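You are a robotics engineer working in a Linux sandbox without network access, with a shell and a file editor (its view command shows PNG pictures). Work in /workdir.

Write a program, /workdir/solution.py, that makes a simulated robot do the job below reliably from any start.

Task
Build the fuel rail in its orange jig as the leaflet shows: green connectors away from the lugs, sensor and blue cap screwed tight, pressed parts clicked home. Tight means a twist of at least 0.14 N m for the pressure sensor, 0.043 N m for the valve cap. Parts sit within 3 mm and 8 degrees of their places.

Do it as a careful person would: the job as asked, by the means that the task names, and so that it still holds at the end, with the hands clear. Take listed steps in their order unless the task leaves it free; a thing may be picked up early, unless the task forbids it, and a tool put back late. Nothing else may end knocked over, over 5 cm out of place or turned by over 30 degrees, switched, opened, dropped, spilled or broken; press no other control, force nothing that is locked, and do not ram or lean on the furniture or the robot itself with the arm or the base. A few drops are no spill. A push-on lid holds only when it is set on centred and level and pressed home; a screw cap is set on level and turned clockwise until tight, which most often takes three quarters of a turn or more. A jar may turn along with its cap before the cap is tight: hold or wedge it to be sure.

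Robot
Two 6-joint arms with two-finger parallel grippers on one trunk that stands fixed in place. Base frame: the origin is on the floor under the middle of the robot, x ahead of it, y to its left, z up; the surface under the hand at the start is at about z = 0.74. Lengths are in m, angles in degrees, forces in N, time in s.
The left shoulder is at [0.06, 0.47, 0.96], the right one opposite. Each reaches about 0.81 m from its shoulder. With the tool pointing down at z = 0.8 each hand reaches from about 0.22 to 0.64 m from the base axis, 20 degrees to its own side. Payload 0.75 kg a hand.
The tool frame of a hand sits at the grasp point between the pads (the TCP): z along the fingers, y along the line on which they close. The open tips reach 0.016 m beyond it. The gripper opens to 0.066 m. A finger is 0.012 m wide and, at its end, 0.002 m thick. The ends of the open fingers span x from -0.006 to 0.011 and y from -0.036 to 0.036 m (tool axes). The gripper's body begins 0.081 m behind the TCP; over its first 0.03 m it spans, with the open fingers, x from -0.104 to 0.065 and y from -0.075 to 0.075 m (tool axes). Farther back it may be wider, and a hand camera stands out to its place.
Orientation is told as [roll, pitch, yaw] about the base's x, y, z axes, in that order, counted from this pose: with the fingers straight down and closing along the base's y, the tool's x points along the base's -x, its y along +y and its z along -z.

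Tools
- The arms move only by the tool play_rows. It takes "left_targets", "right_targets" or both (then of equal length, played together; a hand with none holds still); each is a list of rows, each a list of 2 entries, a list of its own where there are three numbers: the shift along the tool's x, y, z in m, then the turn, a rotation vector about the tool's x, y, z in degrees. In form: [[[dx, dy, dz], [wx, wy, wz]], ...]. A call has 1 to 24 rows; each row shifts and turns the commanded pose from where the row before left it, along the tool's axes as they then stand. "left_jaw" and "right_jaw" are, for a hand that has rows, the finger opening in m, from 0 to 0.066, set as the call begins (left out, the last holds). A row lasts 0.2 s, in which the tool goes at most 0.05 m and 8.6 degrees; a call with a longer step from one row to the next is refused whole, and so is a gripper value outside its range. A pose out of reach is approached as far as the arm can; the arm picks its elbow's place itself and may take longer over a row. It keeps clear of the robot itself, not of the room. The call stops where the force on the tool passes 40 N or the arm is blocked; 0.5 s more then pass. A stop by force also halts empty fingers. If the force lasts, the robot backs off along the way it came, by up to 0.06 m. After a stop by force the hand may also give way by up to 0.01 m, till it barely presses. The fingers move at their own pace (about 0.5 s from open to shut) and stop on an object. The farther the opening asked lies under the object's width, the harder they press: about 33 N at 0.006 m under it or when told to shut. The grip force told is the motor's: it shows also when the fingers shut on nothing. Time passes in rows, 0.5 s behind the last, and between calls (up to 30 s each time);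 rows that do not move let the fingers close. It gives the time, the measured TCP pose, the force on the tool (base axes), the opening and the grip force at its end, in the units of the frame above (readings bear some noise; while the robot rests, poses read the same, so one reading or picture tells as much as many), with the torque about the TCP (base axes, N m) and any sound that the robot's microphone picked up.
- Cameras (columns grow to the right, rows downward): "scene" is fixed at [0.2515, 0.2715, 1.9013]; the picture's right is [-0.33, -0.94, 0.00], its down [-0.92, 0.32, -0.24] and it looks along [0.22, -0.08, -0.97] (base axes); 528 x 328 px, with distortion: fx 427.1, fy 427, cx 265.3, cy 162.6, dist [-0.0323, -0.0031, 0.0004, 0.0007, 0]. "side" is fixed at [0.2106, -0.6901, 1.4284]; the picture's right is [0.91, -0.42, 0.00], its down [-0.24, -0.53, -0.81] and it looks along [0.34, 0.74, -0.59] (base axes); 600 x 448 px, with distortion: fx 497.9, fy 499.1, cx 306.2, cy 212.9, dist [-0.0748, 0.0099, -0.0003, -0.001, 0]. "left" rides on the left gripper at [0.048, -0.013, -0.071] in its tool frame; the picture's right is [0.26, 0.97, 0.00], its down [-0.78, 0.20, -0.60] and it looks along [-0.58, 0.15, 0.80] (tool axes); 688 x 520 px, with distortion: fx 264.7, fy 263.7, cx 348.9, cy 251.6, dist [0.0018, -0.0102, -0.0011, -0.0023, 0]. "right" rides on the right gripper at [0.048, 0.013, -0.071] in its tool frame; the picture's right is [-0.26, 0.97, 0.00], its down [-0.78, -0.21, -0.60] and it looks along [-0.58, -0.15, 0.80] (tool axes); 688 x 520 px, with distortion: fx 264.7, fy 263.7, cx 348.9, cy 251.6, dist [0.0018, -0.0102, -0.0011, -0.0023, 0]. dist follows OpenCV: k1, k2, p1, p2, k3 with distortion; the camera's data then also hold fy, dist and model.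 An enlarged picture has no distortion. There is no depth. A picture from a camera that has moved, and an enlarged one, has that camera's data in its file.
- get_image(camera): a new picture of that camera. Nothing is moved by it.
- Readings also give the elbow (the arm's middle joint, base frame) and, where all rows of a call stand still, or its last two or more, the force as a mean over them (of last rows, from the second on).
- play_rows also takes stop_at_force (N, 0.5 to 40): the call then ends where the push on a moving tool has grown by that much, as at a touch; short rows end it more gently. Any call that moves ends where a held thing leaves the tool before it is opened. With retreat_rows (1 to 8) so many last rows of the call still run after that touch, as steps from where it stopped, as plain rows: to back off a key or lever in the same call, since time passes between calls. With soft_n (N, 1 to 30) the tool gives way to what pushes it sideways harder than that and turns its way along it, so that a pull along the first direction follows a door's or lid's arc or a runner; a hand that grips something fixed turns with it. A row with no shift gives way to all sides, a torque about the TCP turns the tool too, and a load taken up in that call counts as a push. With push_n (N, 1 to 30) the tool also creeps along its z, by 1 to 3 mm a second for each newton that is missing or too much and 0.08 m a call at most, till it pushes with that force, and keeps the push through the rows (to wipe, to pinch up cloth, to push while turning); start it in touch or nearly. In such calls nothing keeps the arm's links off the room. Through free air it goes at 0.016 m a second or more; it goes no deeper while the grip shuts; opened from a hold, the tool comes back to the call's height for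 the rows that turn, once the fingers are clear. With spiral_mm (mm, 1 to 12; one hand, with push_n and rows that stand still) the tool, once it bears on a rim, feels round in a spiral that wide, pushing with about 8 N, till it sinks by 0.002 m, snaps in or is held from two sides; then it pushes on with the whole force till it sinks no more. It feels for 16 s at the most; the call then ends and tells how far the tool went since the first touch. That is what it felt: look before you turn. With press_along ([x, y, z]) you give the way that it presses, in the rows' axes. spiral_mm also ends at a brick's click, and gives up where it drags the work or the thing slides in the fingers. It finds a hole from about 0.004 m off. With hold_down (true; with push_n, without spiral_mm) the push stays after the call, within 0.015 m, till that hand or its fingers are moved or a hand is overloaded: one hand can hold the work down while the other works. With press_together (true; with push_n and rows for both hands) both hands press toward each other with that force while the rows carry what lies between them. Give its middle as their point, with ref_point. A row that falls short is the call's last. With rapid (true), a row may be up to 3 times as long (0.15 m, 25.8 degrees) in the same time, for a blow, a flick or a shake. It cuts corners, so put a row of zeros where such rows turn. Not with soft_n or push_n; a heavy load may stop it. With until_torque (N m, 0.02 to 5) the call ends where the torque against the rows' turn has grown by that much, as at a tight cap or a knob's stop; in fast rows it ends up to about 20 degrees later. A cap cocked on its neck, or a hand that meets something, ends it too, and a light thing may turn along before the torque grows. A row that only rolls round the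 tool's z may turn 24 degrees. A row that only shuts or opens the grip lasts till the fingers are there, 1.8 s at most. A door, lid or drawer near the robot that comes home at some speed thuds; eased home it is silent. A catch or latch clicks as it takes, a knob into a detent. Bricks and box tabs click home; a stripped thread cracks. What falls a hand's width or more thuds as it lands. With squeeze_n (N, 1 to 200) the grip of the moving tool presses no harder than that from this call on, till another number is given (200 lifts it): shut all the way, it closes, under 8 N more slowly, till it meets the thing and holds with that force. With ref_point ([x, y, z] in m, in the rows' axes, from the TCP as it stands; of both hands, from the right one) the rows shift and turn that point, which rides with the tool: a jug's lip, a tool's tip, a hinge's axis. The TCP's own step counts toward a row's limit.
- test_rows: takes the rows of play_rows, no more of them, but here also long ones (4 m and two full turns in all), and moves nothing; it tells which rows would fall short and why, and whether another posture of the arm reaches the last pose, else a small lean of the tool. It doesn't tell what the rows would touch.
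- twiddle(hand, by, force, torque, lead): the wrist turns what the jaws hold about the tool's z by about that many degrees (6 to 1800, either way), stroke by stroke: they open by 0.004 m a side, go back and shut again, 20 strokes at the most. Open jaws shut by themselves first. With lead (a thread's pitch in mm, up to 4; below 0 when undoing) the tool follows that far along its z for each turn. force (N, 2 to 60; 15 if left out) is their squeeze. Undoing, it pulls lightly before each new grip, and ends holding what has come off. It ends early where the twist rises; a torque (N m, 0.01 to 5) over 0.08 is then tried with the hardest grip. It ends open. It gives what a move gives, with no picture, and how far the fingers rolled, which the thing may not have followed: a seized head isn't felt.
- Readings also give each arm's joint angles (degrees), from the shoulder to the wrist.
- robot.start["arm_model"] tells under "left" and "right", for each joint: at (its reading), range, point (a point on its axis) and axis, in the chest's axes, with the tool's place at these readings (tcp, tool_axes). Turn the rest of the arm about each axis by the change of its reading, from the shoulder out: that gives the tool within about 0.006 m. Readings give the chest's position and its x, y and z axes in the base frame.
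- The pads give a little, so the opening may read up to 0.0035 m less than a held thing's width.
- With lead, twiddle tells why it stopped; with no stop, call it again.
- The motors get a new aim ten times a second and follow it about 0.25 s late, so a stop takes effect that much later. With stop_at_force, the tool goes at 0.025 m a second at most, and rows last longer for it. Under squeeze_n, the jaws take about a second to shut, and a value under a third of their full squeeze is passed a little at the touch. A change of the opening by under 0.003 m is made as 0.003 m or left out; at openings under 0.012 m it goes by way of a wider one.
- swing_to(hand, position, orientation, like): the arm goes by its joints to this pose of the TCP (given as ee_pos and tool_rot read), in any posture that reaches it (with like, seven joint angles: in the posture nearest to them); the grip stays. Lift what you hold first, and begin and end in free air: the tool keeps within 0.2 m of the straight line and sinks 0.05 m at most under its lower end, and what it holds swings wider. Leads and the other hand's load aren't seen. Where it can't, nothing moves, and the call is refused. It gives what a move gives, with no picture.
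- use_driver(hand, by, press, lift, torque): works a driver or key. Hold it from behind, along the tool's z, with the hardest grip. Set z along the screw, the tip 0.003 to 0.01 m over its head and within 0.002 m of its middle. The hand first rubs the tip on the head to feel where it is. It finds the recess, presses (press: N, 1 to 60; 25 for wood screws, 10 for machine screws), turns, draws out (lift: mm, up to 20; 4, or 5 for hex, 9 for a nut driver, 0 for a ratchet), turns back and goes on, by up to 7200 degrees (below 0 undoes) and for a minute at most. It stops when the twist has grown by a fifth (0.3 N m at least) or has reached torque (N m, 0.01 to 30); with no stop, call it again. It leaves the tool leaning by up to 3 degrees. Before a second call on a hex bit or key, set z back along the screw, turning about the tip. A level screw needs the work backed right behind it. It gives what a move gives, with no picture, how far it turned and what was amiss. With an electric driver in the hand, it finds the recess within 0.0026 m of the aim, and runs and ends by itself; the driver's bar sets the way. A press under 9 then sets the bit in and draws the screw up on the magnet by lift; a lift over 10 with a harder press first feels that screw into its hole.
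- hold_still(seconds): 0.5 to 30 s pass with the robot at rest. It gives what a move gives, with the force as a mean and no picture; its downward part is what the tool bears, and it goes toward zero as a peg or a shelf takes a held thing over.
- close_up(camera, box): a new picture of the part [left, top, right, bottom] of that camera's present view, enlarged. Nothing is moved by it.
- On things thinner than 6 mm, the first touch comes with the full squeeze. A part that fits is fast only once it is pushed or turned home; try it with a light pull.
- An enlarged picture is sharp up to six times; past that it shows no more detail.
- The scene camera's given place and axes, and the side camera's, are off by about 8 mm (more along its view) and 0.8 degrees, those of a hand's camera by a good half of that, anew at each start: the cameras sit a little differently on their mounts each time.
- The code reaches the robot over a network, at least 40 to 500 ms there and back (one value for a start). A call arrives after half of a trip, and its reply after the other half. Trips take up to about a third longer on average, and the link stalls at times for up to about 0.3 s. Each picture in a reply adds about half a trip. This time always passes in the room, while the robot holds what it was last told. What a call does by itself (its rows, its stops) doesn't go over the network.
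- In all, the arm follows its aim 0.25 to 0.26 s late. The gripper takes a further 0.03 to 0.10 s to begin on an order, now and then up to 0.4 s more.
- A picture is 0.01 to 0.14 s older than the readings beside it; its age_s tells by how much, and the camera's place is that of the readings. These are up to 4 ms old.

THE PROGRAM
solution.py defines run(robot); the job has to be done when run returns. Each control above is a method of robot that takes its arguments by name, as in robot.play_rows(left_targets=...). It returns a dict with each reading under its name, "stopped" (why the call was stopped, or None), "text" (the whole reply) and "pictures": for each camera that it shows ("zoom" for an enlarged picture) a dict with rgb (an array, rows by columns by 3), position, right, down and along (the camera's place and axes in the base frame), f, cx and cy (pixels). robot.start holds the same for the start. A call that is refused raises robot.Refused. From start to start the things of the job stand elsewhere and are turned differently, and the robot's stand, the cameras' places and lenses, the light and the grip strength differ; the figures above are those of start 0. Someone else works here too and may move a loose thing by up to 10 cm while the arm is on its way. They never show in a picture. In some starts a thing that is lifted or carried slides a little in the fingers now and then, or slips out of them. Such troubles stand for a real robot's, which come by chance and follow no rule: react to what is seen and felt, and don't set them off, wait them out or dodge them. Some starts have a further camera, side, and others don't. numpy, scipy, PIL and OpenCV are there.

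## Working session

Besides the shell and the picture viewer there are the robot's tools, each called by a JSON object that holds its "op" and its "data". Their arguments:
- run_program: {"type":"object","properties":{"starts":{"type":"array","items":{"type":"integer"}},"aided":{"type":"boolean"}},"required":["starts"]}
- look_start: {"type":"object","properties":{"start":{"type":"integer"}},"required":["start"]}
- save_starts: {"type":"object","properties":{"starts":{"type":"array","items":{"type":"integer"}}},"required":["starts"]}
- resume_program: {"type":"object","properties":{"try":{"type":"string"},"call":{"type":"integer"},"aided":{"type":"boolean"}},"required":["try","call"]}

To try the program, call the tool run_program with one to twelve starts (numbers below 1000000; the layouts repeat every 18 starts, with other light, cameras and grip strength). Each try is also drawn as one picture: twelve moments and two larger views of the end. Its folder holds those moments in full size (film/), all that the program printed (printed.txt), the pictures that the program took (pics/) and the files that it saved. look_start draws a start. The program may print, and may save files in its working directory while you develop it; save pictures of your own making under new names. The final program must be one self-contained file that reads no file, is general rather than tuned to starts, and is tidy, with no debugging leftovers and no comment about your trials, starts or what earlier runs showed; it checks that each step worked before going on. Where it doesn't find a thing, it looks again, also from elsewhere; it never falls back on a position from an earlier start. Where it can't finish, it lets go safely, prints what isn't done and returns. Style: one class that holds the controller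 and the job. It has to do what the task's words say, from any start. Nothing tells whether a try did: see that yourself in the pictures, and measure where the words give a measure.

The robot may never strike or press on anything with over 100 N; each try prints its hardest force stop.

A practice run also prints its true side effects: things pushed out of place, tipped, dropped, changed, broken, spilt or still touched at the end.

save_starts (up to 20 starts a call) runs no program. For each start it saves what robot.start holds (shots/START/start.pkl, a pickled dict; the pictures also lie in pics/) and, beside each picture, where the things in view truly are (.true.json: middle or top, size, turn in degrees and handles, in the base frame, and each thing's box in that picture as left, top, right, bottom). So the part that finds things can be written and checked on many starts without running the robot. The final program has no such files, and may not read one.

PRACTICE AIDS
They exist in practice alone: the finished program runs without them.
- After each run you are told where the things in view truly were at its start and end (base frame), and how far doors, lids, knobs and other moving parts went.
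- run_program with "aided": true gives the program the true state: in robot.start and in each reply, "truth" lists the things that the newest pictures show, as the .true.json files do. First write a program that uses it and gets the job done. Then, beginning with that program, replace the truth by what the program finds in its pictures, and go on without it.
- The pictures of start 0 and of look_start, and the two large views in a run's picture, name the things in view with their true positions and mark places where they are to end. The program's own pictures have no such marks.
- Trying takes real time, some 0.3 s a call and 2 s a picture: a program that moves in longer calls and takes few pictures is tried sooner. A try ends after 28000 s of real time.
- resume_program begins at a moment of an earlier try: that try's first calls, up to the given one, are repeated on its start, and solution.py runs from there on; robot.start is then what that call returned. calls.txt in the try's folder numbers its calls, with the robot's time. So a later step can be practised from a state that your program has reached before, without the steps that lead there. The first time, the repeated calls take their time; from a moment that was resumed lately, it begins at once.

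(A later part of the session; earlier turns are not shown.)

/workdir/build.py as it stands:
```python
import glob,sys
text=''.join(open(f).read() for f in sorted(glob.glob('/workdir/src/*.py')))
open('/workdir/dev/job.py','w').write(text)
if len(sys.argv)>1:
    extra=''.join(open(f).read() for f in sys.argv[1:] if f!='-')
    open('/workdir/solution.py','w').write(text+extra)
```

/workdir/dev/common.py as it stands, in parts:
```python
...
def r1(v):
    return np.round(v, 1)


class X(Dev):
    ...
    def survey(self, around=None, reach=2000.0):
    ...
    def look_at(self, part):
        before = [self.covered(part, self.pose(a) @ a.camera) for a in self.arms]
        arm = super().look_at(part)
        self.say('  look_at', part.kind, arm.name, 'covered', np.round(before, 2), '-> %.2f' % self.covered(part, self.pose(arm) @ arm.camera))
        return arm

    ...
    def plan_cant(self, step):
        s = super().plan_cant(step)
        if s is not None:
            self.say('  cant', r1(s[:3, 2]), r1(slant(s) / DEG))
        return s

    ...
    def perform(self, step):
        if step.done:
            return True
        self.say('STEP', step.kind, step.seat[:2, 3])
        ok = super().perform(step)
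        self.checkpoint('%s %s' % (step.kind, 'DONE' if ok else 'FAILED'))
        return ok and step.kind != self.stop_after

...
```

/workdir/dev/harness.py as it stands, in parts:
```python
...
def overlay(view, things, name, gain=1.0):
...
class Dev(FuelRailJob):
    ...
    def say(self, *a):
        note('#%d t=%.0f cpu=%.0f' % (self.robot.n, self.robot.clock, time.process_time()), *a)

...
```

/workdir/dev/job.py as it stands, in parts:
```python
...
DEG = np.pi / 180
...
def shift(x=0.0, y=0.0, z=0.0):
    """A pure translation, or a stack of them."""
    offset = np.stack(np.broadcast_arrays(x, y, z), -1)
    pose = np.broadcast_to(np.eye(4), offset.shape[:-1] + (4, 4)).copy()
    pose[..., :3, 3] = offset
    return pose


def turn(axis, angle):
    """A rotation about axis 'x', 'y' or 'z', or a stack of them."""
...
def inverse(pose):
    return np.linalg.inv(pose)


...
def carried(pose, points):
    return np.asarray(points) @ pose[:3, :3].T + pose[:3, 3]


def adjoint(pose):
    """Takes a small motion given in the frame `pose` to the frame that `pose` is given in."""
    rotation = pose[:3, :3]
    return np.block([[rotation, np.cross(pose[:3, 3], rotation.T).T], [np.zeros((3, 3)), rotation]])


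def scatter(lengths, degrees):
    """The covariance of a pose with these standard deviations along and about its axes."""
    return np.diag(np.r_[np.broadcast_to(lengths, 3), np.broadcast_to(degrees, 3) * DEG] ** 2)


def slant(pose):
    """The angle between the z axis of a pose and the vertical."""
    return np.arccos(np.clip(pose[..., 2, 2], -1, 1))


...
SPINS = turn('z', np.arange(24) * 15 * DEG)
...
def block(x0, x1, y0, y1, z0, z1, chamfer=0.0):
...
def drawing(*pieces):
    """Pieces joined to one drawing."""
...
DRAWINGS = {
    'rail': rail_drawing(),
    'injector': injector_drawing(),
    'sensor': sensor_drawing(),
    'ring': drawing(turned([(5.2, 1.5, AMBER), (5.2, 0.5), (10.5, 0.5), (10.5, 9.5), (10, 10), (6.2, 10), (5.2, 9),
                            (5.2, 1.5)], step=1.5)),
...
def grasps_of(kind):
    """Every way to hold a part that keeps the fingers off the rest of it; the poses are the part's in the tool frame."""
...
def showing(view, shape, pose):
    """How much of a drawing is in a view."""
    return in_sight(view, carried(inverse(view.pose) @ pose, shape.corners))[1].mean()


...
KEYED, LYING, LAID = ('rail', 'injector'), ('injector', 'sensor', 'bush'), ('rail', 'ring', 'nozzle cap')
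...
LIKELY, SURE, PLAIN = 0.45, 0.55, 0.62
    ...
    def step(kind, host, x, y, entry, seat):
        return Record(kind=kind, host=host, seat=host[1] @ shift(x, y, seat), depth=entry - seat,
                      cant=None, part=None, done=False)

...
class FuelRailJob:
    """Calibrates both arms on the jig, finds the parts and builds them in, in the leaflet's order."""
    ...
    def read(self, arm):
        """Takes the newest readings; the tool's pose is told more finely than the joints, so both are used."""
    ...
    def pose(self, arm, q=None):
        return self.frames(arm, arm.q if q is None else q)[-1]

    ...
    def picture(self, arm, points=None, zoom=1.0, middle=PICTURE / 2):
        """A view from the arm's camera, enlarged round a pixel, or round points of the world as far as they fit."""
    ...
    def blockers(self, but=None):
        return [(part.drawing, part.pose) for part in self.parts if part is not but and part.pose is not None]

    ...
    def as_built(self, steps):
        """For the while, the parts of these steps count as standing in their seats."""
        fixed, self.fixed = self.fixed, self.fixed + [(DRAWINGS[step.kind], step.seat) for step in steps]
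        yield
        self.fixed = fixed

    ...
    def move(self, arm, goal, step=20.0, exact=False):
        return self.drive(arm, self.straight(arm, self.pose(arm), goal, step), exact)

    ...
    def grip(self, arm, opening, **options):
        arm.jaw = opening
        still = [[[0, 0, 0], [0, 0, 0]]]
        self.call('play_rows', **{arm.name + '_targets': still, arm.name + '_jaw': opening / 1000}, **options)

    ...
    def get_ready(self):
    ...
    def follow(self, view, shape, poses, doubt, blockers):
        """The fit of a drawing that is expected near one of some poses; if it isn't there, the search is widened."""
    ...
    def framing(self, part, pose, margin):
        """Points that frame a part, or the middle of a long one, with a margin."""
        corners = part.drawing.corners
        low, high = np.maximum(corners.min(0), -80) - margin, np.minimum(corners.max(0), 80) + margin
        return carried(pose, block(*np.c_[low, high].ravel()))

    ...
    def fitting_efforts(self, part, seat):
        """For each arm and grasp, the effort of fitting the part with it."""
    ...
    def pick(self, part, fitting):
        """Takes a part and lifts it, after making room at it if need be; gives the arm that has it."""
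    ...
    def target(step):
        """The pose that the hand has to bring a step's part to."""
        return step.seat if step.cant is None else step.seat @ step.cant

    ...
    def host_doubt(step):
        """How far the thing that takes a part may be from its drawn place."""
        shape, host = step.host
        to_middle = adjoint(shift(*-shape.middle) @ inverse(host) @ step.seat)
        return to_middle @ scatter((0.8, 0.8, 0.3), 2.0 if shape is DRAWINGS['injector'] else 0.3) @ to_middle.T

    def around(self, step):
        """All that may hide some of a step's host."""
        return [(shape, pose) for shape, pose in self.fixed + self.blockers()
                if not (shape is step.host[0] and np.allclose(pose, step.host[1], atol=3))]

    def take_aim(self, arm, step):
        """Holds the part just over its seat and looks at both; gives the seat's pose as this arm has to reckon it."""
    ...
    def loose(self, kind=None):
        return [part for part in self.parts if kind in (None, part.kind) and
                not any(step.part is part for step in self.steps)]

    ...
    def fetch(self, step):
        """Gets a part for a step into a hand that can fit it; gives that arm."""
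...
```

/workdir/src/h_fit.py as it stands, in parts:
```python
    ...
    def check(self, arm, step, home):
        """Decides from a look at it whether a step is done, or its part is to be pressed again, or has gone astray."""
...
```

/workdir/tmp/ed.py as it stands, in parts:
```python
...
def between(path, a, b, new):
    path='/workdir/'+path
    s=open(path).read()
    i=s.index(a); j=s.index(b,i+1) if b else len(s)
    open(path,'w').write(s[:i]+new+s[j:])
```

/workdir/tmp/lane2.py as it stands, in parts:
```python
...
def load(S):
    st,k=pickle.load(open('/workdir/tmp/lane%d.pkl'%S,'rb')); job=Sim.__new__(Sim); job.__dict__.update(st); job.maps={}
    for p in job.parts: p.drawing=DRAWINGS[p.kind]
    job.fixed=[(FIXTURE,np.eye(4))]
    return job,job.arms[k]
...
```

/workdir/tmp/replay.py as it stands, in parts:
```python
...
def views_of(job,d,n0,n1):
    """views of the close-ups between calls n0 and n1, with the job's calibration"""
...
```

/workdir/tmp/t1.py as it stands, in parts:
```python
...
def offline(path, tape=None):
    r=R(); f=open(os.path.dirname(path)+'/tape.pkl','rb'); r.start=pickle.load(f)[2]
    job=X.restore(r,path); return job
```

```bash
cd /workdir; cat dev/common.py; cat dev/harness.py; cat dev/full.py; cat dev/exp46.py; cat tmp/a1.py; sed -n 1,60p src/a_base.py
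```

```text
import resource, fcntl, select, ctypes


def r1(v):
    return np.round(v, 1)


class X(Dev):
    shots = 0
    trail = []
    stop_after = None

    def follow(self, view, shape, pose, doubt, blockers):
        fit = super().follow(view, shape, pose, doubt, blockers)
        pose = np.reshape(pose, (-1, 4, 4))[0]
        d = difference(pose, fit.pose)
        self.shots += 1
        name = 'f%04d_%d.jpg' % (self.robot.n, self.shots)
        overlay(view, [(shape, fit.pose)], name)
        kind = next((k for k, s in DRAWINGS.items() if s is shape), 'jig')
        self.say('  follow', kind, name, 'merit %.2f' % fit.merit, r1(carried(fit.pose, shape.middle) - carried(pose, shape.middle)), r1(pose[:3, :3] @ d[3:] / DEG))
        return fit

    def sight_jig(self, view, doubt=None):
        return FuelRailJob.sight_jig(self, view, doubt)

    def survey(self, around=None, reach=2000.0):
        self.say('survey', around, reach)
        lock = None
        while lock is None and around is None:
            for k in range(3):
                f = open('/tmp/survey%d.lock' % k, 'w')
                try:
                    fcntl.flock(f, fcntl.LOCK_EX | fcntl.LOCK_NB)
                    lock = f
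                    break
                except OSError:
                    f.close()
            else:
                select.select([], [], [], 2)
        super().survey(around, reach)
        ctypes.CDLL('libc.so.6').malloc_trim(0)
        if lock:
            lock.close()
        if around is None and not self.steps[0].done:
            self.checkpoint('survey')

    def scan(self, around=None, reach=2000.0):
        views = super().scan(around, reach)
        self.say('views', len(views))
        return views

    def take(self, part, fitting):
        self.say('take', part.kind, r1(part.pose[:3, 3]), 'tilt %.0f' % (slant(part.pose) / DEG))
        return super().take(part, fitting)

    def close_on(self, arm, part, grasp, pose):
        r = super().close_on(arm, part, grasp, pose)
        g = grasps_of(part.kind)
        self.say('  close_on', arm.name, 'w %.1f end %d lean %.0f' % (g.widths[grasp], g.ends[grasp], g.leans[grasp] / DEG), 'open %.1f' % arm.opening, 'FAILED' if r is None else r1((r - g.poses[grasp])[[0, 2], 3]), 'q', (arm.q / DEG).round())
        return r

    def put_down(self, arm, fitting):
        part = arm.held
        r = super().put_down(arm, fitting)
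        self.say('put down', r, None if part.pose is None else r1(part.pose[:3, 3]))
        return r

    def lower(self, arm):
        self.say('LOWER', arm.held.kind)
        super().lower(arm)

    def hand_over(self, giver, meeting):
        self.say('meeting cost %.1f fitting %.1f' % (meeting.cost, meeting.fitting))
        super().hand_over(giver, meeting)
        self.say('handed', [a.held is not None for a in self.arms], [round(a.opening, 1) for a in self.arms])

    def set_aside(self, part):
        self.say('SET ASIDE', part.kind)
        super().set_aside(part)

    def shove(self, part):
        self.say('SHOVE', part.kind, r1(part.pose[:3, 3]), 'room %.1f' % self.room_at(part))
        super().shove(part)
        self.say('shoved', None if part.pose is None else (r1(part.pose[:3, 3]), 'room %.1f' % self.room_at(part)))

    def relieve(self, arm):
        super().relieve(arm)
        self.say('  relieved', (arm.q / DEG).round(1), 'load %.2f' % shoulder_load(arm.q, 4.0))

    def look_at(self, part):
        before = [self.covered(part, self.pose(a) @ a.camera) for a in self.arms]
        arm = super().look_at(part)
        self.say('  look_at', part.kind, arm.name, 'covered', np.round(before, 2), '-> %.2f' % self.covered(part, self.pose(arm) @ arm.camera))
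        return arm

    def look_for(self, part):
        self.say('LOST', part.kind)
        super().look_for(part)

    def bear(self, arm, goal, point, force):
        if not self.trail:
            self.trail.append('at %s' % r1(self.miss(arm, goal, point)))
        super().bear(arm, goal, point, force)
        self.trail.append('%d:%.1f' % (force, self.miss(arm, goal, point)[2]))

    def push(self, arm, goal, point, depth, most):
        self.trail = []
        h = super().push(arm, goal, point, depth, most)
        self.say('  push', arm.name, ' '.join(self.trail), 'CLICK' if self.clicked else 'no click', r1(self.miss(arm, goal, point)), 'open %.1f' % arm.opening, 'q', (arm.q / DEG).round())
        return h

    def plan_cant(self, step):
        s = super().plan_cant(step)
        if s is not None:
            self.say('  cant', r1(s[:3, 2]), r1(slant(s) / DEG))
        return s

    def tucked(self, arm, shoulder):
        path = super().tucked(arm, shoulder)
        if path is None:
            self.say('  NO TUCK from', (arm.q / DEG).round(1))
        else:
            self.say('  tuck from', (arm.q / DEG).round(1), 'to', (path[-1] / DEG).round(), 'load %.2f' % shoulder_load(path[-1], 4.0), 'roll %.0f' % (slant(self.pose(arm, path[-1]) @ arm.held.in_hand) / DEG), 'rows', len(path))
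        return path

    def stroke(self, arm, pose, start, end, push=0.0):
        t = super().stroke(arm, pose, start, end, push)
        self.trail.append('%.2f' % t)
        self.last_stroke = r1((self.pose(arm) @ arm.held.in_hand - pose)[:3, 3])
        return t

    def screw(self, arm, step, seat, height):
        self.trail = []
        self.say('  range', r1(np.array(self.spin_range(arm, seat)) / DEG))
        ok = super().screw(arm, step, seat, height)
        self.say('  screw', ok, ' '.join(self.trail), self.last_stroke)
        return ok

    def inspect(self, arm, step):
        fit = super().inspect(arm, step)
        o = difference(step.seat, fit.pose)
        self.say('  inspect %.2f' % fit.merit, r1(o[:3]), 'lean %.1f spin %.1f' % (slant(fit.pose) / DEG, o[5] / DEG))
        return fit

    def perform(self, step):
        if step.done:
            return True
        self.say('STEP', step.kind, step.seat[:2, 3])
        ok = super().perform(step)
        self.checkpoint('%s %s' % (step.kind, 'DONE' if ok else 'FAILED'))
        return ok and step.kind != self.stop_after

    def drive(self, arm, path, exact=False):
        q0 = arm.q.copy()
        ok = super().drive(arm, path, exact)
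        with open('drives.pkl', 'ab') as f:
            pickle.dump((arm.side, arm.held.weight if arm.held else 0, ok, exact, q0, np.array(path[-3:]), arm.bias.copy(), arm.q.copy(), self.robot.n), f)
        return ok


def resumed(robot, path, stop_after=None):
    job = X.restore(robot, path)
    job.stop_after = stop_after
    job.get_ready = lambda: True
    for arm in job.arms:
        job.read(arm)
    return job


# ---------------------------------------------------------------- development harness
import pickle, time, os, traceback, sys
np.set_printoptions(precision=2, suppress=True, linewidth=200)
cv2.setNumThreads(1)
LOG = open('log.txt', 'a')


def note(*a):
    print(*a, file=LOG, flush=True)


class Tap:
    def __init__(self, robot):
        self.inner, self.start, self.Refused, self.n = robot, robot.start, robot.Refused, 0
        self.file = open('tape.pkl', 'wb')
        self.truth = robot.start.get('truth')
        self.clock = 0
        pickle.dump(('start', {}, robot.start), self.file)

    def __getattr__(self, name):
        def go(**k):
            r = getattr(self.inner, name)(**k)
            self.n += 1
            self.clock = r.get('clock', self.clock)
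            self.truth = r.get('truth', self.truth)
            slim = dict(r)
            slim['pictures'] = {c: {**p, 'rgb': cv2.imencode('.png', p['rgb'], [cv2.IMWRITE_PNG_COMPRESSION, 1])[1]} for c, p in (r.get('pictures') or {}).items()}
            pickle.dump((name, k, slim), self.file)
            self.file.flush()
            odd = [l for l in r['text'].split('\n') if not l.startswith(('left', 'right', 'chest', 'clock', 'stops so far'))]
            if name != 'close_up' and odd:
                note('   #%d %s:' % (self.n, name), ' | '.join(odd)[:400])
            return r
        return go


def overlay(view, things, name, gain=1.0):
    t = view.tones
    l = t[..., 0] + np.log(136)
    b = l - 2 * t[..., 2] / 3
    g = l + t[..., 2] / 3 - t[..., 1] / 2
    im = np.clip((np.exp(np.dstack([b, g, g + t[..., 1]])) - 8) * gain, 0, 255).astype(np.uint8).copy()
    cv2.drawContours(im, cv2.findContours(view.masked.copy(), cv2.RETR_LIST, cv2.CHAIN_APPROX_NONE)[0], -1, (255, 0, 255), 1)
    for shape, pose in things:
        rows = edges(view, shape, pose)
        if len(rows):
            px, across, _ = trace(view, rows, pose)
            for p, a in zip(px, across[:, ::-1] * [1.5, -1.5]):
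                cv2.line(im, tuple(((p - a) * 16).astype(int)), tuple(((p + a) * 16).astype(int)), (255, 255, 0), 1, cv2.LINE_AA, 4)
    if name:
        cv2.imwrite(name, im)
    return im


class Dev(FuelRailJob):
    def __init__(self, robot):
        super().__init__(robot if type(robot).__name__ != 'Robot' else Tap(robot))

    def say(self, *a):
        note('#%d t=%.0f cpu=%.0f' % (self.robot.n, self.robot.clock, time.process_time()), *a)

    def checkpoint(self, tag=''):
        state = {k: v for k, v in self.__dict__.items() if k not in ('robot', 'maps', 'barred', 'reading', 'stop_after') and not callable(v)}
        state['barred'] = cv2.imencode('.png', self.barred)[1]
        pickle.dump(state, open('state%04d.pkl' % self.robot.n, 'wb'))
        self.say('checkpoint', tag)

    @classmethod
    def restore(cls, robot, path):
        self = cls.__new__(cls)
        self.__dict__.update(pickle.load(open(path, 'rb')))
        self.robot, self.maps, self.reading = robot if type(robot).__name__ != 'Robot' else Tap(robot), {}, robot.start
        self.robot.n = int(path[-8:-4])
        self.barred = cv2.imdecode(self.barred, 0)
        for part in self.parts:
            part.drawing = DRAWINGS[part.kind]
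            part.weight = WEIGHTS.get(part.kind, 0.2)
        self.fixed = [(FIXTURE, np.eye(4))]
        self.rail_heading = getattr(self, 'rail_heading', None)
        for arm in self.arms:
            arm.pinned = False
            arm.setbacks = getattr(arm, 'setbacks', [])
        old, self.steps, self.clicked = getattr(self, 'steps', []), leaflet(), False
        fitted = [p for p in self.parts if getattr(p, 'fitted', False)]
        for s, o in zip(self.steps, old):
            s.done, s.part = o.done, getattr(o, "part", None)
            if s.done and s.part is None:
                s.part = next(p for p in fitted if p.kind == s.kind and not any(t.part is p for t in self.steps))
        return self

    def find_camera(self, arm):
        s = super().find_camera(arm)
        d = difference(arm.told_camera, arm.camera)
        self.say('camera', arm.name, '%.2f' % s, arm.camera[:3, 3] - arm.told_camera[:3, 3], d[3:] / DEG)
        return s

    def sight_jig(self, view, doubt=None):
        before = self.pose(view.arm, view.q) @ view.arm.camera
        ok = super().sight_jig(view, doubt)
        d = difference(before @ inverse(view.arm.camera), view.pose @ inverse(view.arm.camera))
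        self.say('jig', view.arm.name, ok, d[:3], d[3:] / DEG)
        return ok


def run(robot):
    try:
        trial(robot)
    except Exception:
        note(traceback.format_exc())
        print('EXCEPTION', traceback.format_exc()[-300:])


def legacy(robot, S):
    """A job restored from the old survey checkpoints."""
    import glob
    job = Dev.restore(robot, sorted(glob.glob('/workdir/runs/013_start%d/state*.pkl' % S))[-1])
    views, _ = pickle.load(open('/workdir/runs/013_start%d/survey.pkl' % S, 'rb'))
    for v in views:
        v.tones = v.tones.astype(np.float32)
    job.map_clutter(views)
    job.parts = [Record(kind=k, drawing=DRAWINGS[k], pose=p, last=None, weight=WEIGHTS.get(k, 0.2), fitted=False)
                 for k, p in pickle.load(open('/workdir/tmp/parts%d.pkl' % S, 'rb'))]
    return job


def trial(robot):
    X(robot).run()


class Y(X):
    def snap(self, arm, step_seat, tag):
        view = self.picture(arm, carried(step_seat, block(-22, 22, -22, 22, 0, 35)), 4)
        overlay(view, [], 'b_%s.png' % tag)
        self.say('snap', tag, r1(carried(self.pose(arm), (PAD_X, 0, TIP))))

    def stand_up(self, arm, hole):
        self.snap(arm, shift(*hole), '0')
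        self.grip(arm, grasps_of('bush').openings[arm.held.grasp])
        self.snap(arm, shift(*hole), '1')
        super().stand_up(arm, hole)
        self.snap(arm, shift(*hole), '2')


def trial(robot):
    d = os.path.basename(os.getcwd()).split('_')[1]
    n = {'start27': 463, 'start36': 429}[d]
    job = Y.restore(robot, '/workdir/runs/052_%s/state%04d.pkl' % (d, n))
    job.rng = np.random.default_rng(int(time.time()) if SEED else 0) if SEED else job.rng
    for arm in job.arms:
        job.read(arm)
    job.perform(next(s for s in job.steps if not s.done))

SEED = 0
exec(open('/workdir/tmp/t1.py').read())
def why(job,part):
    g=grasps_of(part.kind); poses=part.pose@inverse(g.poses)
    print(part.kind,'at',r1(part.pose[:3,3]),'axis',part.pose[:3,2],'base',r1(carried(inverse(job.base),carried(part.pose,part.drawing.middle))))
    for arm in job.arms:
        q,us=job.joints(arm,poses); lean=(np.pi-slant(poses))/DEG
        rows=np.flatnonzero(us&(lean<70))
        if not len(rows): continue
        out=[]
        for k in rows:
            f=lambda o,m: job.headroom(poses[k],fingers(o),m,part)
            tip=carried(poses[k],fingers(g.spans[k][1]))[:,2].min()
            out.append((min(f(g.spans[k][1],1),f(g.spans[k][0],1)),tip,job.headroom(poses[k],HAND_SKIN,6,part),lean[k],strain(q[k]),q[k][2]/DEG,q[k][4]/DEG,g.widths[k],g.depths[k],g.leans[k]/DEG,g.drawbacks[k]))
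        out=np.array(out); out=out[(out[:,2]>0)]
        print(arm.name,len(rows),'room tip hand lean strain elbow wrist width depth glean drawback'); print(out[np.argsort(-np.minimum(out[:,0],1)*2+out[:,4])][:10].round(1))
if __name__!='y':
  job=offline('/workdir/runs/055_start52/state0672.pkl')
  for p in job.loose('ring'):
    if p.pose[0,3]<-390 and p.pose[1,3]>200: p.pose=shift(-84,-131,0)
  why(job,job.loose('injector')[0])
  job=offline('/workdir/runs/055_start63/state0546.pkl')
  why(job,job.loose('bush')[0])
"""Builds the fuel rail in its jig.

The hand cameras do all the seeing: drawings of the parts are fitted to the edges in their pictures.
The jig serves as the gauge that both arms are calibrated against, and as the frame of the work:
x runs along the rail to the inlet, y towards the lugs, z up from the table.
Lengths are in mm, angles in radians unless named as degrees; a pose is a 4 x 4 matrix.
"""
from contextlib import contextmanager, suppress
from functools import cache
from itertools import product
from types import SimpleNamespace as Record

import cv2
import numpy as np
from scipy.spatial import ConvexHull
from scipy.spatial.transform import Rotation

DEG = np.pi / 180


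# ---------------------------------------------------------------- poses

def unit(v):
    return v / np.maximum(np.linalg.norm(v, axis=-1, keepdims=True), 1e-12)


def shift(x=0.0, y=0.0, z=0.0):
    """A pure translation, or a stack of them."""
    offset = np.stack(np.broadcast_arrays(x, y, z), -1)
    pose = np.broadcast_to(np.eye(4), offset.shape[:-1] + (4, 4)).copy()
    pose[..., :3, 3] = offset
    return pose


def turn(axis, angle):
    """A rotation about axis 'x', 'y' or 'z', or a stack of them."""
    i, j = {'x': (1, 2), 'y': (2, 0), 'z': (0, 1)}[axis]
    pose = np.broadcast_to(np.eye(4), np.shape(angle) + (4, 4)).copy()
    pose[..., i, i] = pose[..., j, j] = np.cos(angle)
    pose[..., j, i] = np.sin(angle)
    pose[..., i, j] = -pose[..., j, i]
    return pose


def frame(rotation, position):
    pose = np.eye(4)
    pose[:3, :3], pose[:3, 3] = rotation, position
    return pose


def inverse(pose):
    return np.linalg.inv(pose)


def nudge(step):
    """The pose that a shift and a rotation vector (six numbers) stand for."""
    return frame(Rotation.from_rotvec(step[3:]).as_matrix(), step[:3])


def difference(a, b):
```

```bash
cd /workdir; grep -n "^def " src/c_vision.py src/a_base.py; sed -n '/^def search/,/^def [a-z_]*(.*$/p' src/c_vision.py | head -60; sed -n '/^def scatter/,/^$/p' src/a_base.py; cat tmp/t1.py; cat tmp/replay.py; grep -n "inspect\|STEP\|LOST" runs/055_start45/log.txt | tail -12; grep -n "inspect\|STEP\|LOST" runs/055_start54/log.txt | sed -n '/ring/,$p' | head -30
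```

```text
src/c_vision.py:9:def project(view, points):
src/c_vision.py:14:def rays(view, pixels):
src/c_vision.py:20:def on_level(view, pixels, height):
src/c_vision.py:26:def fill(image, pixels, value):
src/c_vision.py:31:def in_sight(view, points):
src/c_vision.py:38:def tones_of(rgb, grey):
src/c_vision.py:45:def likeness(tones, paint, width=12 * DEG):
src/c_vision.py:55:def edges(view, shape, pose, blockers=()):
src/c_vision.py:72:def trace(view, rows, pose):
src/c_vision.py:85:def misses(view, rows, pixels, across, width):
src/c_vision.py:108:def refine(views, shape, pose, doubt, widths=(3, 2, 1.5, 1, 1), blockers=(), expected=None):
src/c_vision.py:132:def edge_distances(tones):
src/c_vision.py:143:def direction_bins(across):
src/c_vision.py:147:def search(view, shape, pose, doubt, rng, blockers=()):
src/c_vision.py:172:def plan_view(view, image, height, corner, size, cell):
src/c_vision.py:180:def jig_guess(view):
src/c_vision.py:198:def silhouette(view, things, lowest=-np.inf):
src/c_vision.py:210:def square(size):
src/c_vision.py:214:def disc(radius):
src/c_vision.py:218:def pixel_sizes(view, pixels):
src/c_vision.py:224:def patches(view, paint, things):
src/c_vision.py:247:def resting_turns(kind):
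src/c_vision.py:254:def slide(view, shape, pose, reach):
src/c_vision.py:273:def agreement(views, shape, pose, blockers):
src/c_vision.py:288:def showing(view, shape, pose):
src/a_base.py:23:def unit(v):
src/a_base.py:27:def shift(x=0.0, y=0.0, z=0.0):
src/a_base.py:35:def turn(axis, angle):
src/a_base.py:45:def frame(rotation, position):
src/a_base.py:51:def inverse(pose):
src/a_base.py:55:def nudge(step):
src/a_base.py:60:def difference(a, b):
src/a_base.py:66:def carried(pose, points):
src/a_base.py:70:def adjoint(pose):
src/a_base.py:76:def scatter(lengths, degrees):
src/a_base.py:81:def slant(pose):
src/a_base.py:86:def heading(pose):
src/a_base.py:91:def apart(a, b, length, degrees):
src/a_base.py:96:def hand_turns(rng, count, lean):
src/a_base.py:118:def links(side, q):
src/a_base.py:130:def joint_axes(side, frames):
src/a_base.py:134:def jacobian(side, frames, point):
src/a_base.py:140:def weight_torques(side, q):
src/a_base.py:150:def shoulder_load(q, weight):
src/a_base.py:159:def joints_for(side, poses):
src/a_base.py:173:def strain(q):
def search(view, shape, pose, doubt, rng, blockers=()):
    """Finds a drawing that may lie many pixels off, by breeding the poses whose outline comes nearest to edges."""
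    rows = edges(view, shape, pose, blockers)
    rows = rows[rows[:, 12] != rows[:, 13]]
    rows = rows[::max(1, len(rows) // 150)]
    if len(rows) < 20:
        return pose
    if not hasattr(view, 'distances'):
        view.distances = edge_distances(view.tones)
    pixels, across, _ = trace(view, rows, pose)
    root = adjoint(shift(*shape.middle)) @ np.linalg.cholesky(doubt)
    slopes = np.stack([project(view, carried(inverse(view.pose) @ pose @ nudge(1e-3 * step), rows[:, :3])) - pixels
                       for step in root.T]) * 1e3
    reach = max(np.sqrt((slopes ** 2).sum((0, 2)).mean()), 4.0)
    bins, last = direction_bins(across), np.array(view.masked.shape[::-1]) - 1
    trials = rng.normal(size=(2000, 6))
    for cap in np.geomspace(min(reach, 25), 3, 3 + int(2 * np.log2(reach / 3))):
        at = np.clip(pixels + np.tensordot(trials, slopes, 1) + 0.5, 0, last).astype(int)
        cost = np.minimum(view.distances[bins, at[..., 1], at[..., 0]], cap).mean(1) / cap
        best = trials[np.argsort(cost + 0.002 * (trials ** 2).sum(1))[:40]]
        trials = np.vstack([best, best[rng.integers(0, 20, 500)] +
                            0.6 * rng.multivariate_normal(np.zeros(6), np.cov(best.T), 500)])
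    return pose @ nudge(root @ trials[0])


def plan_view(view, image, height, corner, size, cell):
def scatter(lengths, degrees):
    """The covariance of a pose with these standard deviations along and about its axes."""
    return np.diag(np.r_[np.broadcast_to(lengths, 3), np.broadcast_to(degrees, 3) * DEG] ** 2)

import sys; sys.path.insert(0,'/workdir/dev')
import os; os.chdir('/tmp')
src=open('/workdir/dev/job.py').read()+open('/workdir/dev/harness.py').read()+open('/workdir/dev/common.py').read()
exec(src)
class R: 
    n=0; clock=0; Refused=Exception
def offline(path, tape=None):
    r=R(); f=open(os.path.dirname(path)+'/tape.pkl','rb'); r.start=pickle.load(f)[2]
    job=X.restore(r,path); return job
exec(open('/workdir/tmp/t1.py').read())
class Replay:
    Refused=KeyError
    def __init__(self,d):
        self.f=open(d+'/tape.pkl','rb'); self.start=pickle.load(self.f)[2]; self.n=0; self.clock=0
    def __getattr__(self,name):
        def go(**k):
            nm,kk,r=pickle.load(self.f); assert nm==name,(nm,name,self.n)
            self.n+=1; self.clock=r.get('clock',0)
            r['pictures']={c:{**p,'rgb':cv2.imdecode(p['rgb'],1)} for c,p in r['pictures'].items()}
            return r
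        return go
def views_of(job,d,n0,n1):
    """views of the close-ups between calls n0 and n1, with the job's calibration"""
    f=open(d+'/tape.pkl','rb'); pickle.load(f); out=[]
    for n in range(1,n1+1):
        nm,k,r=pickle.load(f)
        if nm!='close_up':
            job.reading=r
            if n>n0-3:
                for a in job.arms: job.read(a)
        elif n>n0:
            shot=r['pictures']['zoom']; shot['rgb']=cv2.imdecode(shot['rgb'],1)
            v=job.view_of(job.arms[k['camera']=='right'],shot); v.n=n; out.append(v)
    return out
88:#378 t=760 cpu=131   inspect 0.82 [-0.1  0.  -0. ] lean 0.1 spin 119.8
90:#378 t=760 cpu=131 STEP sensor [0. 0.]
105:#468 t=964 cpu=136   inspect 0.74 [-0.2 -0.2  0.2] lean 0.5 spin -179.0
107:#468 t=964 cpu=136 STEP bush [-93.  26.]
121:#509 t=1041 cpu=139   inspect 0.81 [ 0.1 -0.3  0.2] lean 0.0 spin 97.5
123:#509 t=1041 cpu=139 STEP bush [93. 26.]
127:#518 t=1072 cpu=147 LOST bush
150:#575 t=1175 cpu=157   inspect 0.23 [ 6.3 -1.5  0.4] lean 44.3 spin -12.4
154:#577 t=1178 cpu=158   inspect 0.27 [ 5.2 -0.1  1.7] lean 32.6 spin 151.5
158:#579 t=1180 cpu=159   inspect 0.24 [ 0.9  1.1 -1.4] lean 21.8 spin 0.9
159:#579 t=1180 cpu=159 LOST bush
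169:#597 t=1207 cpu=164   inspect 0.34 [-0.5  1.4  2.3] lean 28.1 spin -9.9
211:#655 t=1502 cpu=170 STEP ring [-139.5    0. ]
221:#681 t=1554 cpu=173   inspect 0.77 [-0.4 -0.4 -0.3] lean 0.2 spin -46.9
223:#681 t=1554 cpu=173 STEP ring [-46.5   0. ]
232:#703 t=1593 cpu=176   inspect 0.78 [-0.1 -0.7  0.3] lean 0.2 spin 33.5
234:#703 t=1593 cpu=176 STEP ring [46.5  0. ]
245:#728 t=1646 cpu=179   inspect 0.29 [-3.2 -0.3 14.6] lean 0.9 spin 12.1
249:#730 t=1650 cpu=180   inspect 0.13 [-2.6 -0.5 15.8] lean 4.5 spin 16.2
253:#732 t=1653 cpu=181   inspect 0.43 [-2.1  0.4 14.4] lean 12.4 spin -10.9
254:#732 t=1653 cpu=181 LOST ring
264:#753 t=1700 cpu=185   inspect 0.41 [-0.6  1.1 15. ] lean 4.6 spin -4.1
282:#826 t=1829 cpu=197   inspect 0.48 [-0.1 -0.4 -0.2] lean 0.3 spin 1.9
286:#828 t=1833 cpu=198   inspect 0.50 [-0.3 -0.2 -0.4] lean 0.2 spin -0.1
290:#830 t=1836 cpu=199   inspect 0.52 [-0.3 -0.4 -0.2] lean 0.1 spin 0.1
292:#830 t=1836 cpu=199 STEP ring [139.5   0. ]
296:#832 t=1841 cpu=199   inspect 0.07 [ 4.4 -3.5  4. ] lean 0.3 spin -9.5
```

```bash
cd /workdir; ls runs/055_start45/state* runs/055_start54/state*; cat > tmp/i1.py <<'E'
exec(open('/workdir/tmp/replay.py').read())
def snags(step):
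    if step.kind=='bush':
        return step.seat @ shift(z=11.5) @ SPINS[::3] @ turn('y', 32*DEG) @ shift(z=-7)
    return step.seat @ shift(z=np.arange(5, step.depth, 5))
for d,st,ns,k in (('055_start45',509,(573,597),6),('055_start54',703,(726,753),13)):
    d='/workdir/runs/'+d
    job=offline(d+'/state%04d.pkl'%st); step=job.steps[k]; part=job.loose(step.kind)[0]
    for p in job.loose(step.kind): p.pose=None
    for v in views_of(job,d,*ns):
        shape,host=step.host
        if showing(v,part.drawing,step.seat)<0.3 or v.focal<600: continue
        base=FuelRailJob.follow(job,v,shape,host,job.host_doubt(step),job.around(step))
        error=base.pose@inverse(host) if base.merit>LIKELY else np.eye(4)
        to_middle = adjoint(shift(z=5 - part.drawing.middle[2]))
        for lean in (4,8):
          doubt = to_middle @ scatter((0.8, 0.8, 1.5), (lean, lean, 15)) @ to_middle.T
          t=time.process_time()
          fit=FuelRailJob.follow(job,v,part.drawing,error@snags(step),doubt,job.fixed+job.blockers(part))
          o=(inverse(error)@fit.pose)
          print(v.n,lean,'%.2f'%base.merit,'%.2f'%fit.merit,r1((o-step.seat)[:3,3]),r1(slant(o)/DEG),o[:3,2],'%.1fs'%(time.process_time()-t))
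        overlay(v,[(part.drawing,fit.pose)],'/workdir/tmp/i_%d.png'%v.n)
E
python3 tmp/i1.py; ls tmp/i_*
```

```text
runs/055_start45/state0111.pkl
runs/055_start45/state0162.pkl
runs/055_start45/state0241.pkl
runs/055_start45/state0263.pkl
runs/055_start45/state0298.pkl
runs/055_start45/state0378.pkl
runs/055_start45/state0468.pkl
runs/055_start45/state0509.pkl
runs/055_start45/state0748.pkl
runs/055_start54/state0102.pkl
runs/055_start54/state0144.pkl
runs/055_start54/state0171.pkl
runs/055_start54/state0195.pkl
runs/055_start54/state0273.pkl
runs/055_start54/state0363.pkl
runs/055_start54/state0405.pkl
runs/055_start54/state0465.pkl
runs/055_start54/state0500.pkl
runs/055_start54/state0549.pkl
runs/055_start54/state0604.pkl
runs/055_start54/state0655.pkl
runs/055_start54/state0681.pkl
runs/055_start54/state0703.pkl
runs/055_start54/state0830.pkl
runs/055_start54/state0982.pkl
575 4 0.77 0.72 [-1.7  3.3  6.5] 36.9 [ 0.22 -0.56  0.8 ] 0.7s
575 8 0.77 0.71 [-1.2  3.6  6.4] 37.2 [ 0.2  -0.57  0.8 ] 0.8s
577 4 0.78 0.67 [-1.1  3.5  6.5] 36.9 [ 0.19 -0.57  0.8 ] 0.7s
577 8 0.78 0.69 [-1.3  3.5  6.4] 37.1 [ 0.2  -0.57  0.8 ] 0.8s
579 4 0.77 0.72 [-1.2  3.5  6.5] 37.0 [ 0.19 -0.57  0.8 ] 0.7s
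579 8 0.77 0.74 [-1.2  3.5  6.4] 37.1 [ 0.2  -0.57  0.8 ] 0.8s
597 4 0.72 0.79 [-0.9  3.5  6.3] 36.8 [ 0.19 -0.57  0.8 ] 0.6s
597 8 0.72 0.75 [-1.   3.5  6.6] 37.1 [ 0.2  -0.57  0.8 ] 0.7s
728 4 0.66 0.79 [-0.5  0.4 16. ] 17.2 [-0.26 -0.15  0.96] 0.3s
728 8 0.66 0.79 [-0.3  0.4 16.1] 17.7 [-0.26 -0.15  0.95] 0.3s
730 4 0.66 0.83 [-0.2  0.8 16. ] 17.7 [-0.26 -0.16  0.95] 0.3s
730 8 0.66 0.83 [-0.1  0.8 16.1] 18.1 [-0.27 -0.16  0.95] 0.3s
732 4 0.68 0.78 [-0.3  0.4 16.1] 17.4 [-0.26 -0.15  0.95] 0.2s
732 8 0.68 0.78 [-0.1  0.4 16.3] 17.8 [-0.26 -0.16  0.95] 0.3s
753 4 0.59 0.67 [ 0.4  0.5 16.5] 14.0 [-0.2  -0.13  0.97] 0.4s
753 8 0.59 0.79 [ 0.8  0.7 16.4] 18.1 [-0.27 -0.16  0.95] 0.3s
tmp/i_575.png
tmp/i_577.png
tmp/i_579.png
tmp/i_597.png
tmp/i_728.png
tmp/i_730.png
tmp/i_732.png
tmp/i_753.png
```

```bash
cd /workdir; cat > tmp/e1.py <<'E'
exec(open('/workdir/tmp/ed.py').read())
between('src/h_fit.py','    def inspect(self, arm, step):','    def check(self, arm, step, home):','''    @staticmethod
    def snags(step):
        """Poses near which a part may stick on its way in: a bush cocked in the mouth of its hole, others too high."""
        if step.kind == 'bush':
            return step.seat @ shift(z=11.5) @ SPINS[::3] @ turn('y', 32 * DEG) @ shift(z=-7)
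        return step.seat @ shift(z=np.arange(5, step.depth, 5))

    def inspect(self, arm, step):
        """Looks at the part that was left in a seat; gives its fit, measured against its host."""
        part, (shape, host) = step.part, step.host
        view = self.picture(arm, self.framing(part, part.pose, 14), 1.5 if part.kind == 'rail' else 3)
        base = self.follow(view, shape, host, self.host_doubt(step), self.around(step))
        error = base.pose @ inverse(host) if base.merit > LIKELY else np.eye(4)
        to_middle, best = adjoint(shift(z=5 - part.drawing.middle[2])), Record(merit=-1.0)
        for poses, lean in ((np.array([part.pose, step.seat]), 1.0), (self.snags(step), 6.0)):
            doubt = to_middle @ scatter((0.6, 0.6, 1.5), (lean, lean, 1.0 if part.kind in KEYED else 15.0)) @ to_middle.T
            fit = self.follow(view, part.drawing, error @ poses, doubt, self.fixed + self.blockers(part))
            best = fit if fit.merit > best.merit + 0.05 else best
            if best.merit > PLAIN or part.kind == 'rail':
                break
        best.pose = inverse(error) @ best.pose
        return best

''')
E
python3 tmp/e1.py; cat tmp/ed.py; python3 - <<'E'
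import json,glob
f=sorted(glob.glob('/workdir/shots/0/pics/*.true.json'))[0]
d=json.load(open(f))
print([x for x in (d if isinstance(d,list) else d['things']) if 'bush' in str(x)])
E
grep -h "cant" runs/05[2-5]_*/log.txt
```

```text
def sub(path, old, new):
    path='/workdir/'+path
    s=open(path).read()
    assert s.count(old)==1,(path,old,s.count(old))
    open(path,'w').write(s.replace(old,new))
def between(path, a, b, new):
    path='/workdir/'+path
    s=open(path).read()
    i=s.index(a); j=s.index(b,i+1) if b else len(s)
    open(path,'w').write(s[:i]+new+s[j:])
[{'name': 'mounting bush', 'centre': [0.612, -0.294, 0.749], 'size': [0.018, 0.018, 0.022], 'yaw': -178.0, 'tilt': 90, 'foot_top_z': [0.74, 0.758]}]
#463 t=978 cpu=124   cant [-0.4  0.   0.9] 26.0
#429 t=852 cpu=128   cant [-0.3  0.1  0.9] 20.0
#463 t=0 cpu=10   cant [-0.4  0.   0.9] 26.0
#447 t=1006 cpu=144   cant [-0.4  0.   0.9] 26.0
#509 t=1041 cpu=141   cant [-0.3  0.1  0.9] 20.0
#405 t=950 cpu=123   cant [-0.4  0.   0.9] 26.0
#546 t=1135 cpu=136   cant [-0.3  0.   0.9] 20.0
#539 t=1069 cpu=139   cant [0.1 0.1 1. ] 8.0
#424 t=852 cpu=125   cant [0.1 0.1 1. ] 8.0
```

```bash
cd /workdir; cat > dev/exp47.py <<'E'


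class Y(X):
    variant = 'A'
    k = 0

    def snap(self, arm, seat, tag):
        view = self.picture(arm, carried(seat, block(-22, 22, -22, 22, 0, 35)), 4)
        step = self.steps[6]
        poses = np.array([step.seat, self.target(step), *self.snags(step)])
        to_middle = adjoint(shift(z=-6))
        fit = FuelRailJob.follow(self, view, DRAWINGS['bush'], poses, to_middle @ scatter((0.8, 0.8, 1.5), (6, 6, 15)) @ to_middle.T, self.fixed[:1] + self.blockers())
        overlay(view, [(DRAWINGS['bush'], fit.pose)], 'b%02d_%s.jpg' % (self.k, tag))
        self.say('snap', self.k, self.variant, tag, '%.2f' % fit.merit, r1((fit.pose - step.seat)[:3, 3]), fit.pose[:3, 2], 'lean %.0f' % (slant(fit.pose) / DEG))

    def stand_up(self, arm, hole):
        self.say('  tool axes y', self.pose(arm)[:3, 1], 'z', self.pose(arm)[:3, 2], 'opening', grasps_of('bush').openings[arm.held.grasp])
        self.snap(arm, shift(*hole), 'held')
        self.grip(arm, grasps_of('bush').openings[arm.held.grasp])
        self.snap(arm, shift(*hole), 'open')
        start = self.pose(arm)
        if self.variant in 'AC':
            super().stand_up(arm, hole)
            self.say('  nudged by', r1((self.pose(arm) - start)[:3, 3]))
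            self.snap(arm, shift(*hole), 'nudged')
        if self.variant == 'C':
            self.move(arm, start, 3)

    def check(self, arm, step, home):
        if step is not self.steps[6]:
            return super().check(arm, step, home)
        self.snap(arm, step.seat, 'END')


def trial(robot):
    job = Y(robot)
    job.get_ready()
    job.survey()
    job.perform(job.steps[0])
    step, ghost = job.steps[6], job.steps[2:3]
    for k in range(21):
        job.k, job.variant = k, 'ABC'[k % 3]
        part, step.part = step.part, None
        with job.as_built(ghost):
            step.cant = job.plan_cant(step)
            fitting = job.fitting_efforts(job.loose('bush')[0], job.target(step))
        if part:
            step.part = part
            fit = job.inspect(job.look_at(part), step)
            part.pose = fit.pose
            step.part = None
            for _ in range(3):
                if part.pose is None or job.pick(part, fitting):
                    break
        with job.as_built(ghost):
            for _ in range(4):
                arm = job.fetch(step)
                if arm is None:
                    return
                seat = job.take_aim(arm, step)
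                if seat is not None:
                    job.fit(arm, step, seat)
                if step.part:
                    break
E
python3 build.py dev/harness.py dev/common.py dev/exp47.py
```

```text
(no output)
```

{"op": "run_program", "data": {"starts": [45,54,23]}}

```text
start 45: the program ran to its end; ended at 1821 s after 1030 calls; force stops 0; side effects: none; picture: runs/056_start45/film.png
truly, at the start (base frame, m): fuel rail middle [0.628, 0.07, 0.769], turned -100.0 degrees; cushion ring middle [0.374, 0.533, 0.745], turned -67.0 degrees; nozzle cap middle [0.329, 0.337, 0.749], turned -116.0 degrees; cushion ring middle [0.758, 0.55, 0.745], turned -1.0 degrees; nozzle cap middle [0.305, 0.3, 0.749], turned 164.0 degrees; cushion ring middle [0.681, 0.596, 0.745], turned -180.0 degrees; nozzle cap middle [0.326, 0.412, 0.749], turned 170.0 degrees; cushion ring middle [0.34, 0.16, 0.745], turned 161.0 degrees; nozzle cap middle [0.414, 0.34, 0.749], turned 99.0 degrees; fuel injector middle [0.683, 0.338, 0.748], turned -60.0 degrees; fuel injector middle [0.488, 0.155, 0.756], turned 73.0 degrees; fuel injector middle [0.713, 0.477, 0.748], turned -40.0 degrees; fuel injector middle [0.296, 0.46, 0.748], turned 165.0 degrees; pressure sensor middle [0.522, -0.029, 0.76], turned 95.0 degrees; pulse damper middle [0.603, -0.147, 0.756], turned -161.0 degrees; mounting bush middle [0.708, -0.196, 0.749], turned 57.0 degrees
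truly, at the end (base frame, m): fuel rail middle [0.519, 0.1, 0.795], turned -90.0 degrees; cushion ring middle [0.374, 0.533, 0.745], turned -67.0 degrees; nozzle cap middle [0.329, 0.337, 0.749], turned -116.0 degrees; cushion ring middle [0.758, 0.55, 0.745], turned -1.0 degrees; nozzle cap middle [0.305, 0.3, 0.749], turned 164.0 degrees; cushion ring middle [0.681, 0.596, 0.745], turned -180.0 degrees; nozzle cap middle [0.326, 0.412, 0.749], turned 170.0 degrees; cushion ring middle [0.34, 0.16, 0.745], turned 161.0 degrees; nozzle cap middle [0.414, 0.34, 0.749], turned 99.0 degrees; fuel injector middle [0.683, 0.338, 0.748], turned -60.0 degrees; fuel injector middle [0.4, 0.108, 0.748], turned 62.0 degrees; fuel injector middle [0.713, 0.477, 0.748], turned -40.0 degrees; fuel injector middle [0.296, 0.46, 0.748], turned 165.0 degrees; pressure sensor middle [0.291, -0.199, 0.762], turned 108.0 degrees; pulse damper middle [0.603, -0.147, 0.756], turned -161.0 degrees; mounting bush middle [0.531, 0.007, 0.78], turned -69.0 degrees

start 54: the program ran to its end; ended at 1230 s after 584 calls; force stops 0; side effects: rail bush2 is still touched; picture: runs/056_start54/film.png
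truly, at the start (base frame, m): fuel rail middle [0.651, 0.078, 0.769], turned -92.0 degrees; cushion ring middle [0.419, 0.633, 0.745], turned -69.0 degrees; nozzle cap middle [0.299, 0.193, 0.749], turned 174.0 degrees; cushion ring middle [0.304, 0.501, 0.745], turned -59.0 degrees; nozzle cap middle [0.716, 0.389, 0.749], turned -104.0 degrees; cushion ring middle [0.407, 0.38, 0.745], turned 162.0 degrees; nozzle cap middle [0.467, 0.475, 0.749], turned -146.0 degrees; cushion ring middle [0.359, 0.268, 0.745], turned 109.0 degrees; nozzle cap middle [0.678, 0.458, 0.749], turned 116.0 degrees; fuel injector middle [0.4, 0.185, 0.748], turned 147.0 degrees; fuel injector middle [0.495, 0.054, 0.756], turned 116.0 degrees; fuel injector middle [0.598, 0.461, 0.748], turned 35.0 degrees; fuel injector middle [0.419, 0.126, 0.748], turned -84.0 degrees; pressure sensor middle [0.621, -0.342, 0.752], turned -95.0 degrees; pulse damper middle [0.577, 0.14, 0.756], turned -104.0 degrees; mounting bush middle [0.612, -0.294, 0.749], turned -178.0 degrees
truly, at the end (base frame, m): fuel rail middle [0.518, 0.1, 0.795], turned -90.0 degrees; cushion ring middle [0.419, 0.633, 0.745], turned -69.0 degrees; nozzle cap middle [0.299, 0.193, 0.749], turned 174.0 degrees; cushion ring middle [0.304, 0.501, 0.745], turned -59.0 degrees; nozzle cap middle [0.716, 0.389, 0.749], turned -104.0 degrees; cushion ring middle [0.407, 0.38, 0.745], turned 162.0 degrees; nozzle cap middle [0.467, 0.475, 0.749], turned -146.0 degrees; cushion ring middle [0.359, 0.268, 0.745], turned 109.0 degrees; nozzle cap middle [0.678, 0.458, 0.749], turned 116.0 degrees; fuel injector middle [0.4, 0.185, 0.748], turned 147.0 degrees; fuel injector middle [0.339, -0.024, 0.748], turned 89.0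 degrees; fuel injector middle [0.598, 0.461, 0.748], turned 35.0 degrees; fuel injector middle [0.419, 0.126, 0.748], turned -84.0 degrees; pressure sensor middle [0.621, -0.342, 0.752], turned -95.0 degrees; pulse damper middle [0.577, 0.14, 0.756], turned -104.0 degrees; mounting bush middle [0.612, -0.294, 0.749], turned -178.0 degrees

start 23: the program ran to its end; ended at 2184 s after 1098 calls; force stops 0; side effects: rail bush2 is still touched; picture: runs/056_start23/film.png
truly, at the start (base frame, m): fuel rail middle [0.66, 0.145, 0.769], turned -89.0 degrees; cushion ring middle [0.346, 0.194, 0.745], turned 117.0 degrees; nozzle cap middle [0.36, 0.453, 0.749], turned 93.0 degrees; cushion ring middle [0.284, 0.483, 0.745], turned 124.0 degrees; nozzle cap middle [0.427, 0.256, 0.749], turned -19.0 degrees; cushion ring middle [0.574, 0.038, 0.745], turned 4.0 degrees; nozzle cap middle [0.602, 0.254, 0.749], turned -172.0 degrees; cushion ring middle [0.378, 0.522, 0.745], turned 110.0 degrees; nozzle cap middle [0.525, 0.34, 0.749], turned -120.0 degrees; fuel injector middle [0.615, 0.446, 0.748], turned 127.0 degrees; fuel injector middle [0.613, 0.497, 0.748], turned -67.0 degrees; fuel injector middle [0.701, 0.545, 0.748], turned -60.0 degrees; fuel injector middle [0.699, 0.404, 0.751], turned 28.0 degrees; pressure sensor middle [0.41, 0.036, 0.752], turned -100.0 degrees; pulse damper middle [0.553, -0.059, 0.764], turned 43.0 degrees; mounting bush middle [0.421, -0.111, 0.749], turned 61.0 degrees
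truly, at the end (base frame, m): fuel rail middle [0.519, 0.1, 0.795], turned -90.0 degrees; cushion ring middle [0.346, 0.194, 0.745], turned 117.0 degrees; nozzle cap middle [0.36, 0.453, 0.749], turned 93.0 degrees; cushion ring middle [0.284, 0.483, 0.745], turned 124.0 degrees; nozzle cap middle [0.427, 0.256, 0.749], turned -19.0 degrees; cushion ring middle [0.41, -0.101, 0.745], turned -55.0 degrees; nozzle cap middle [0.602, 0.254, 0.749], turned -172.0 degrees; cushion ring middle [0.378, 0.522, 0.745], turned 110.0 degrees; nozzle cap middle [0.525, 0.34, 0.749], turned -120.0 degrees; fuel injector middle [0.615, 0.446, 0.748], turned 127.0 degrees; fuel injector middle [0.613, 0.497, 0.748], turned -67.0 degrees; fuel injector middle [0.701, 0.545, 0.748], turned -60.0 degrees; fuel injector middle [0.699, 0.404, 0.751], turned 28.0 degrees; pressure sensor middle [0.41, 0.036, 0.752], turned -100.0 degrees; pulse damper middle [0.344, 0.081, 0.756], turned 71.0 degrees; mounting bush middle [0.531, 0.007, 0.779], turned -23.0 degrees
```

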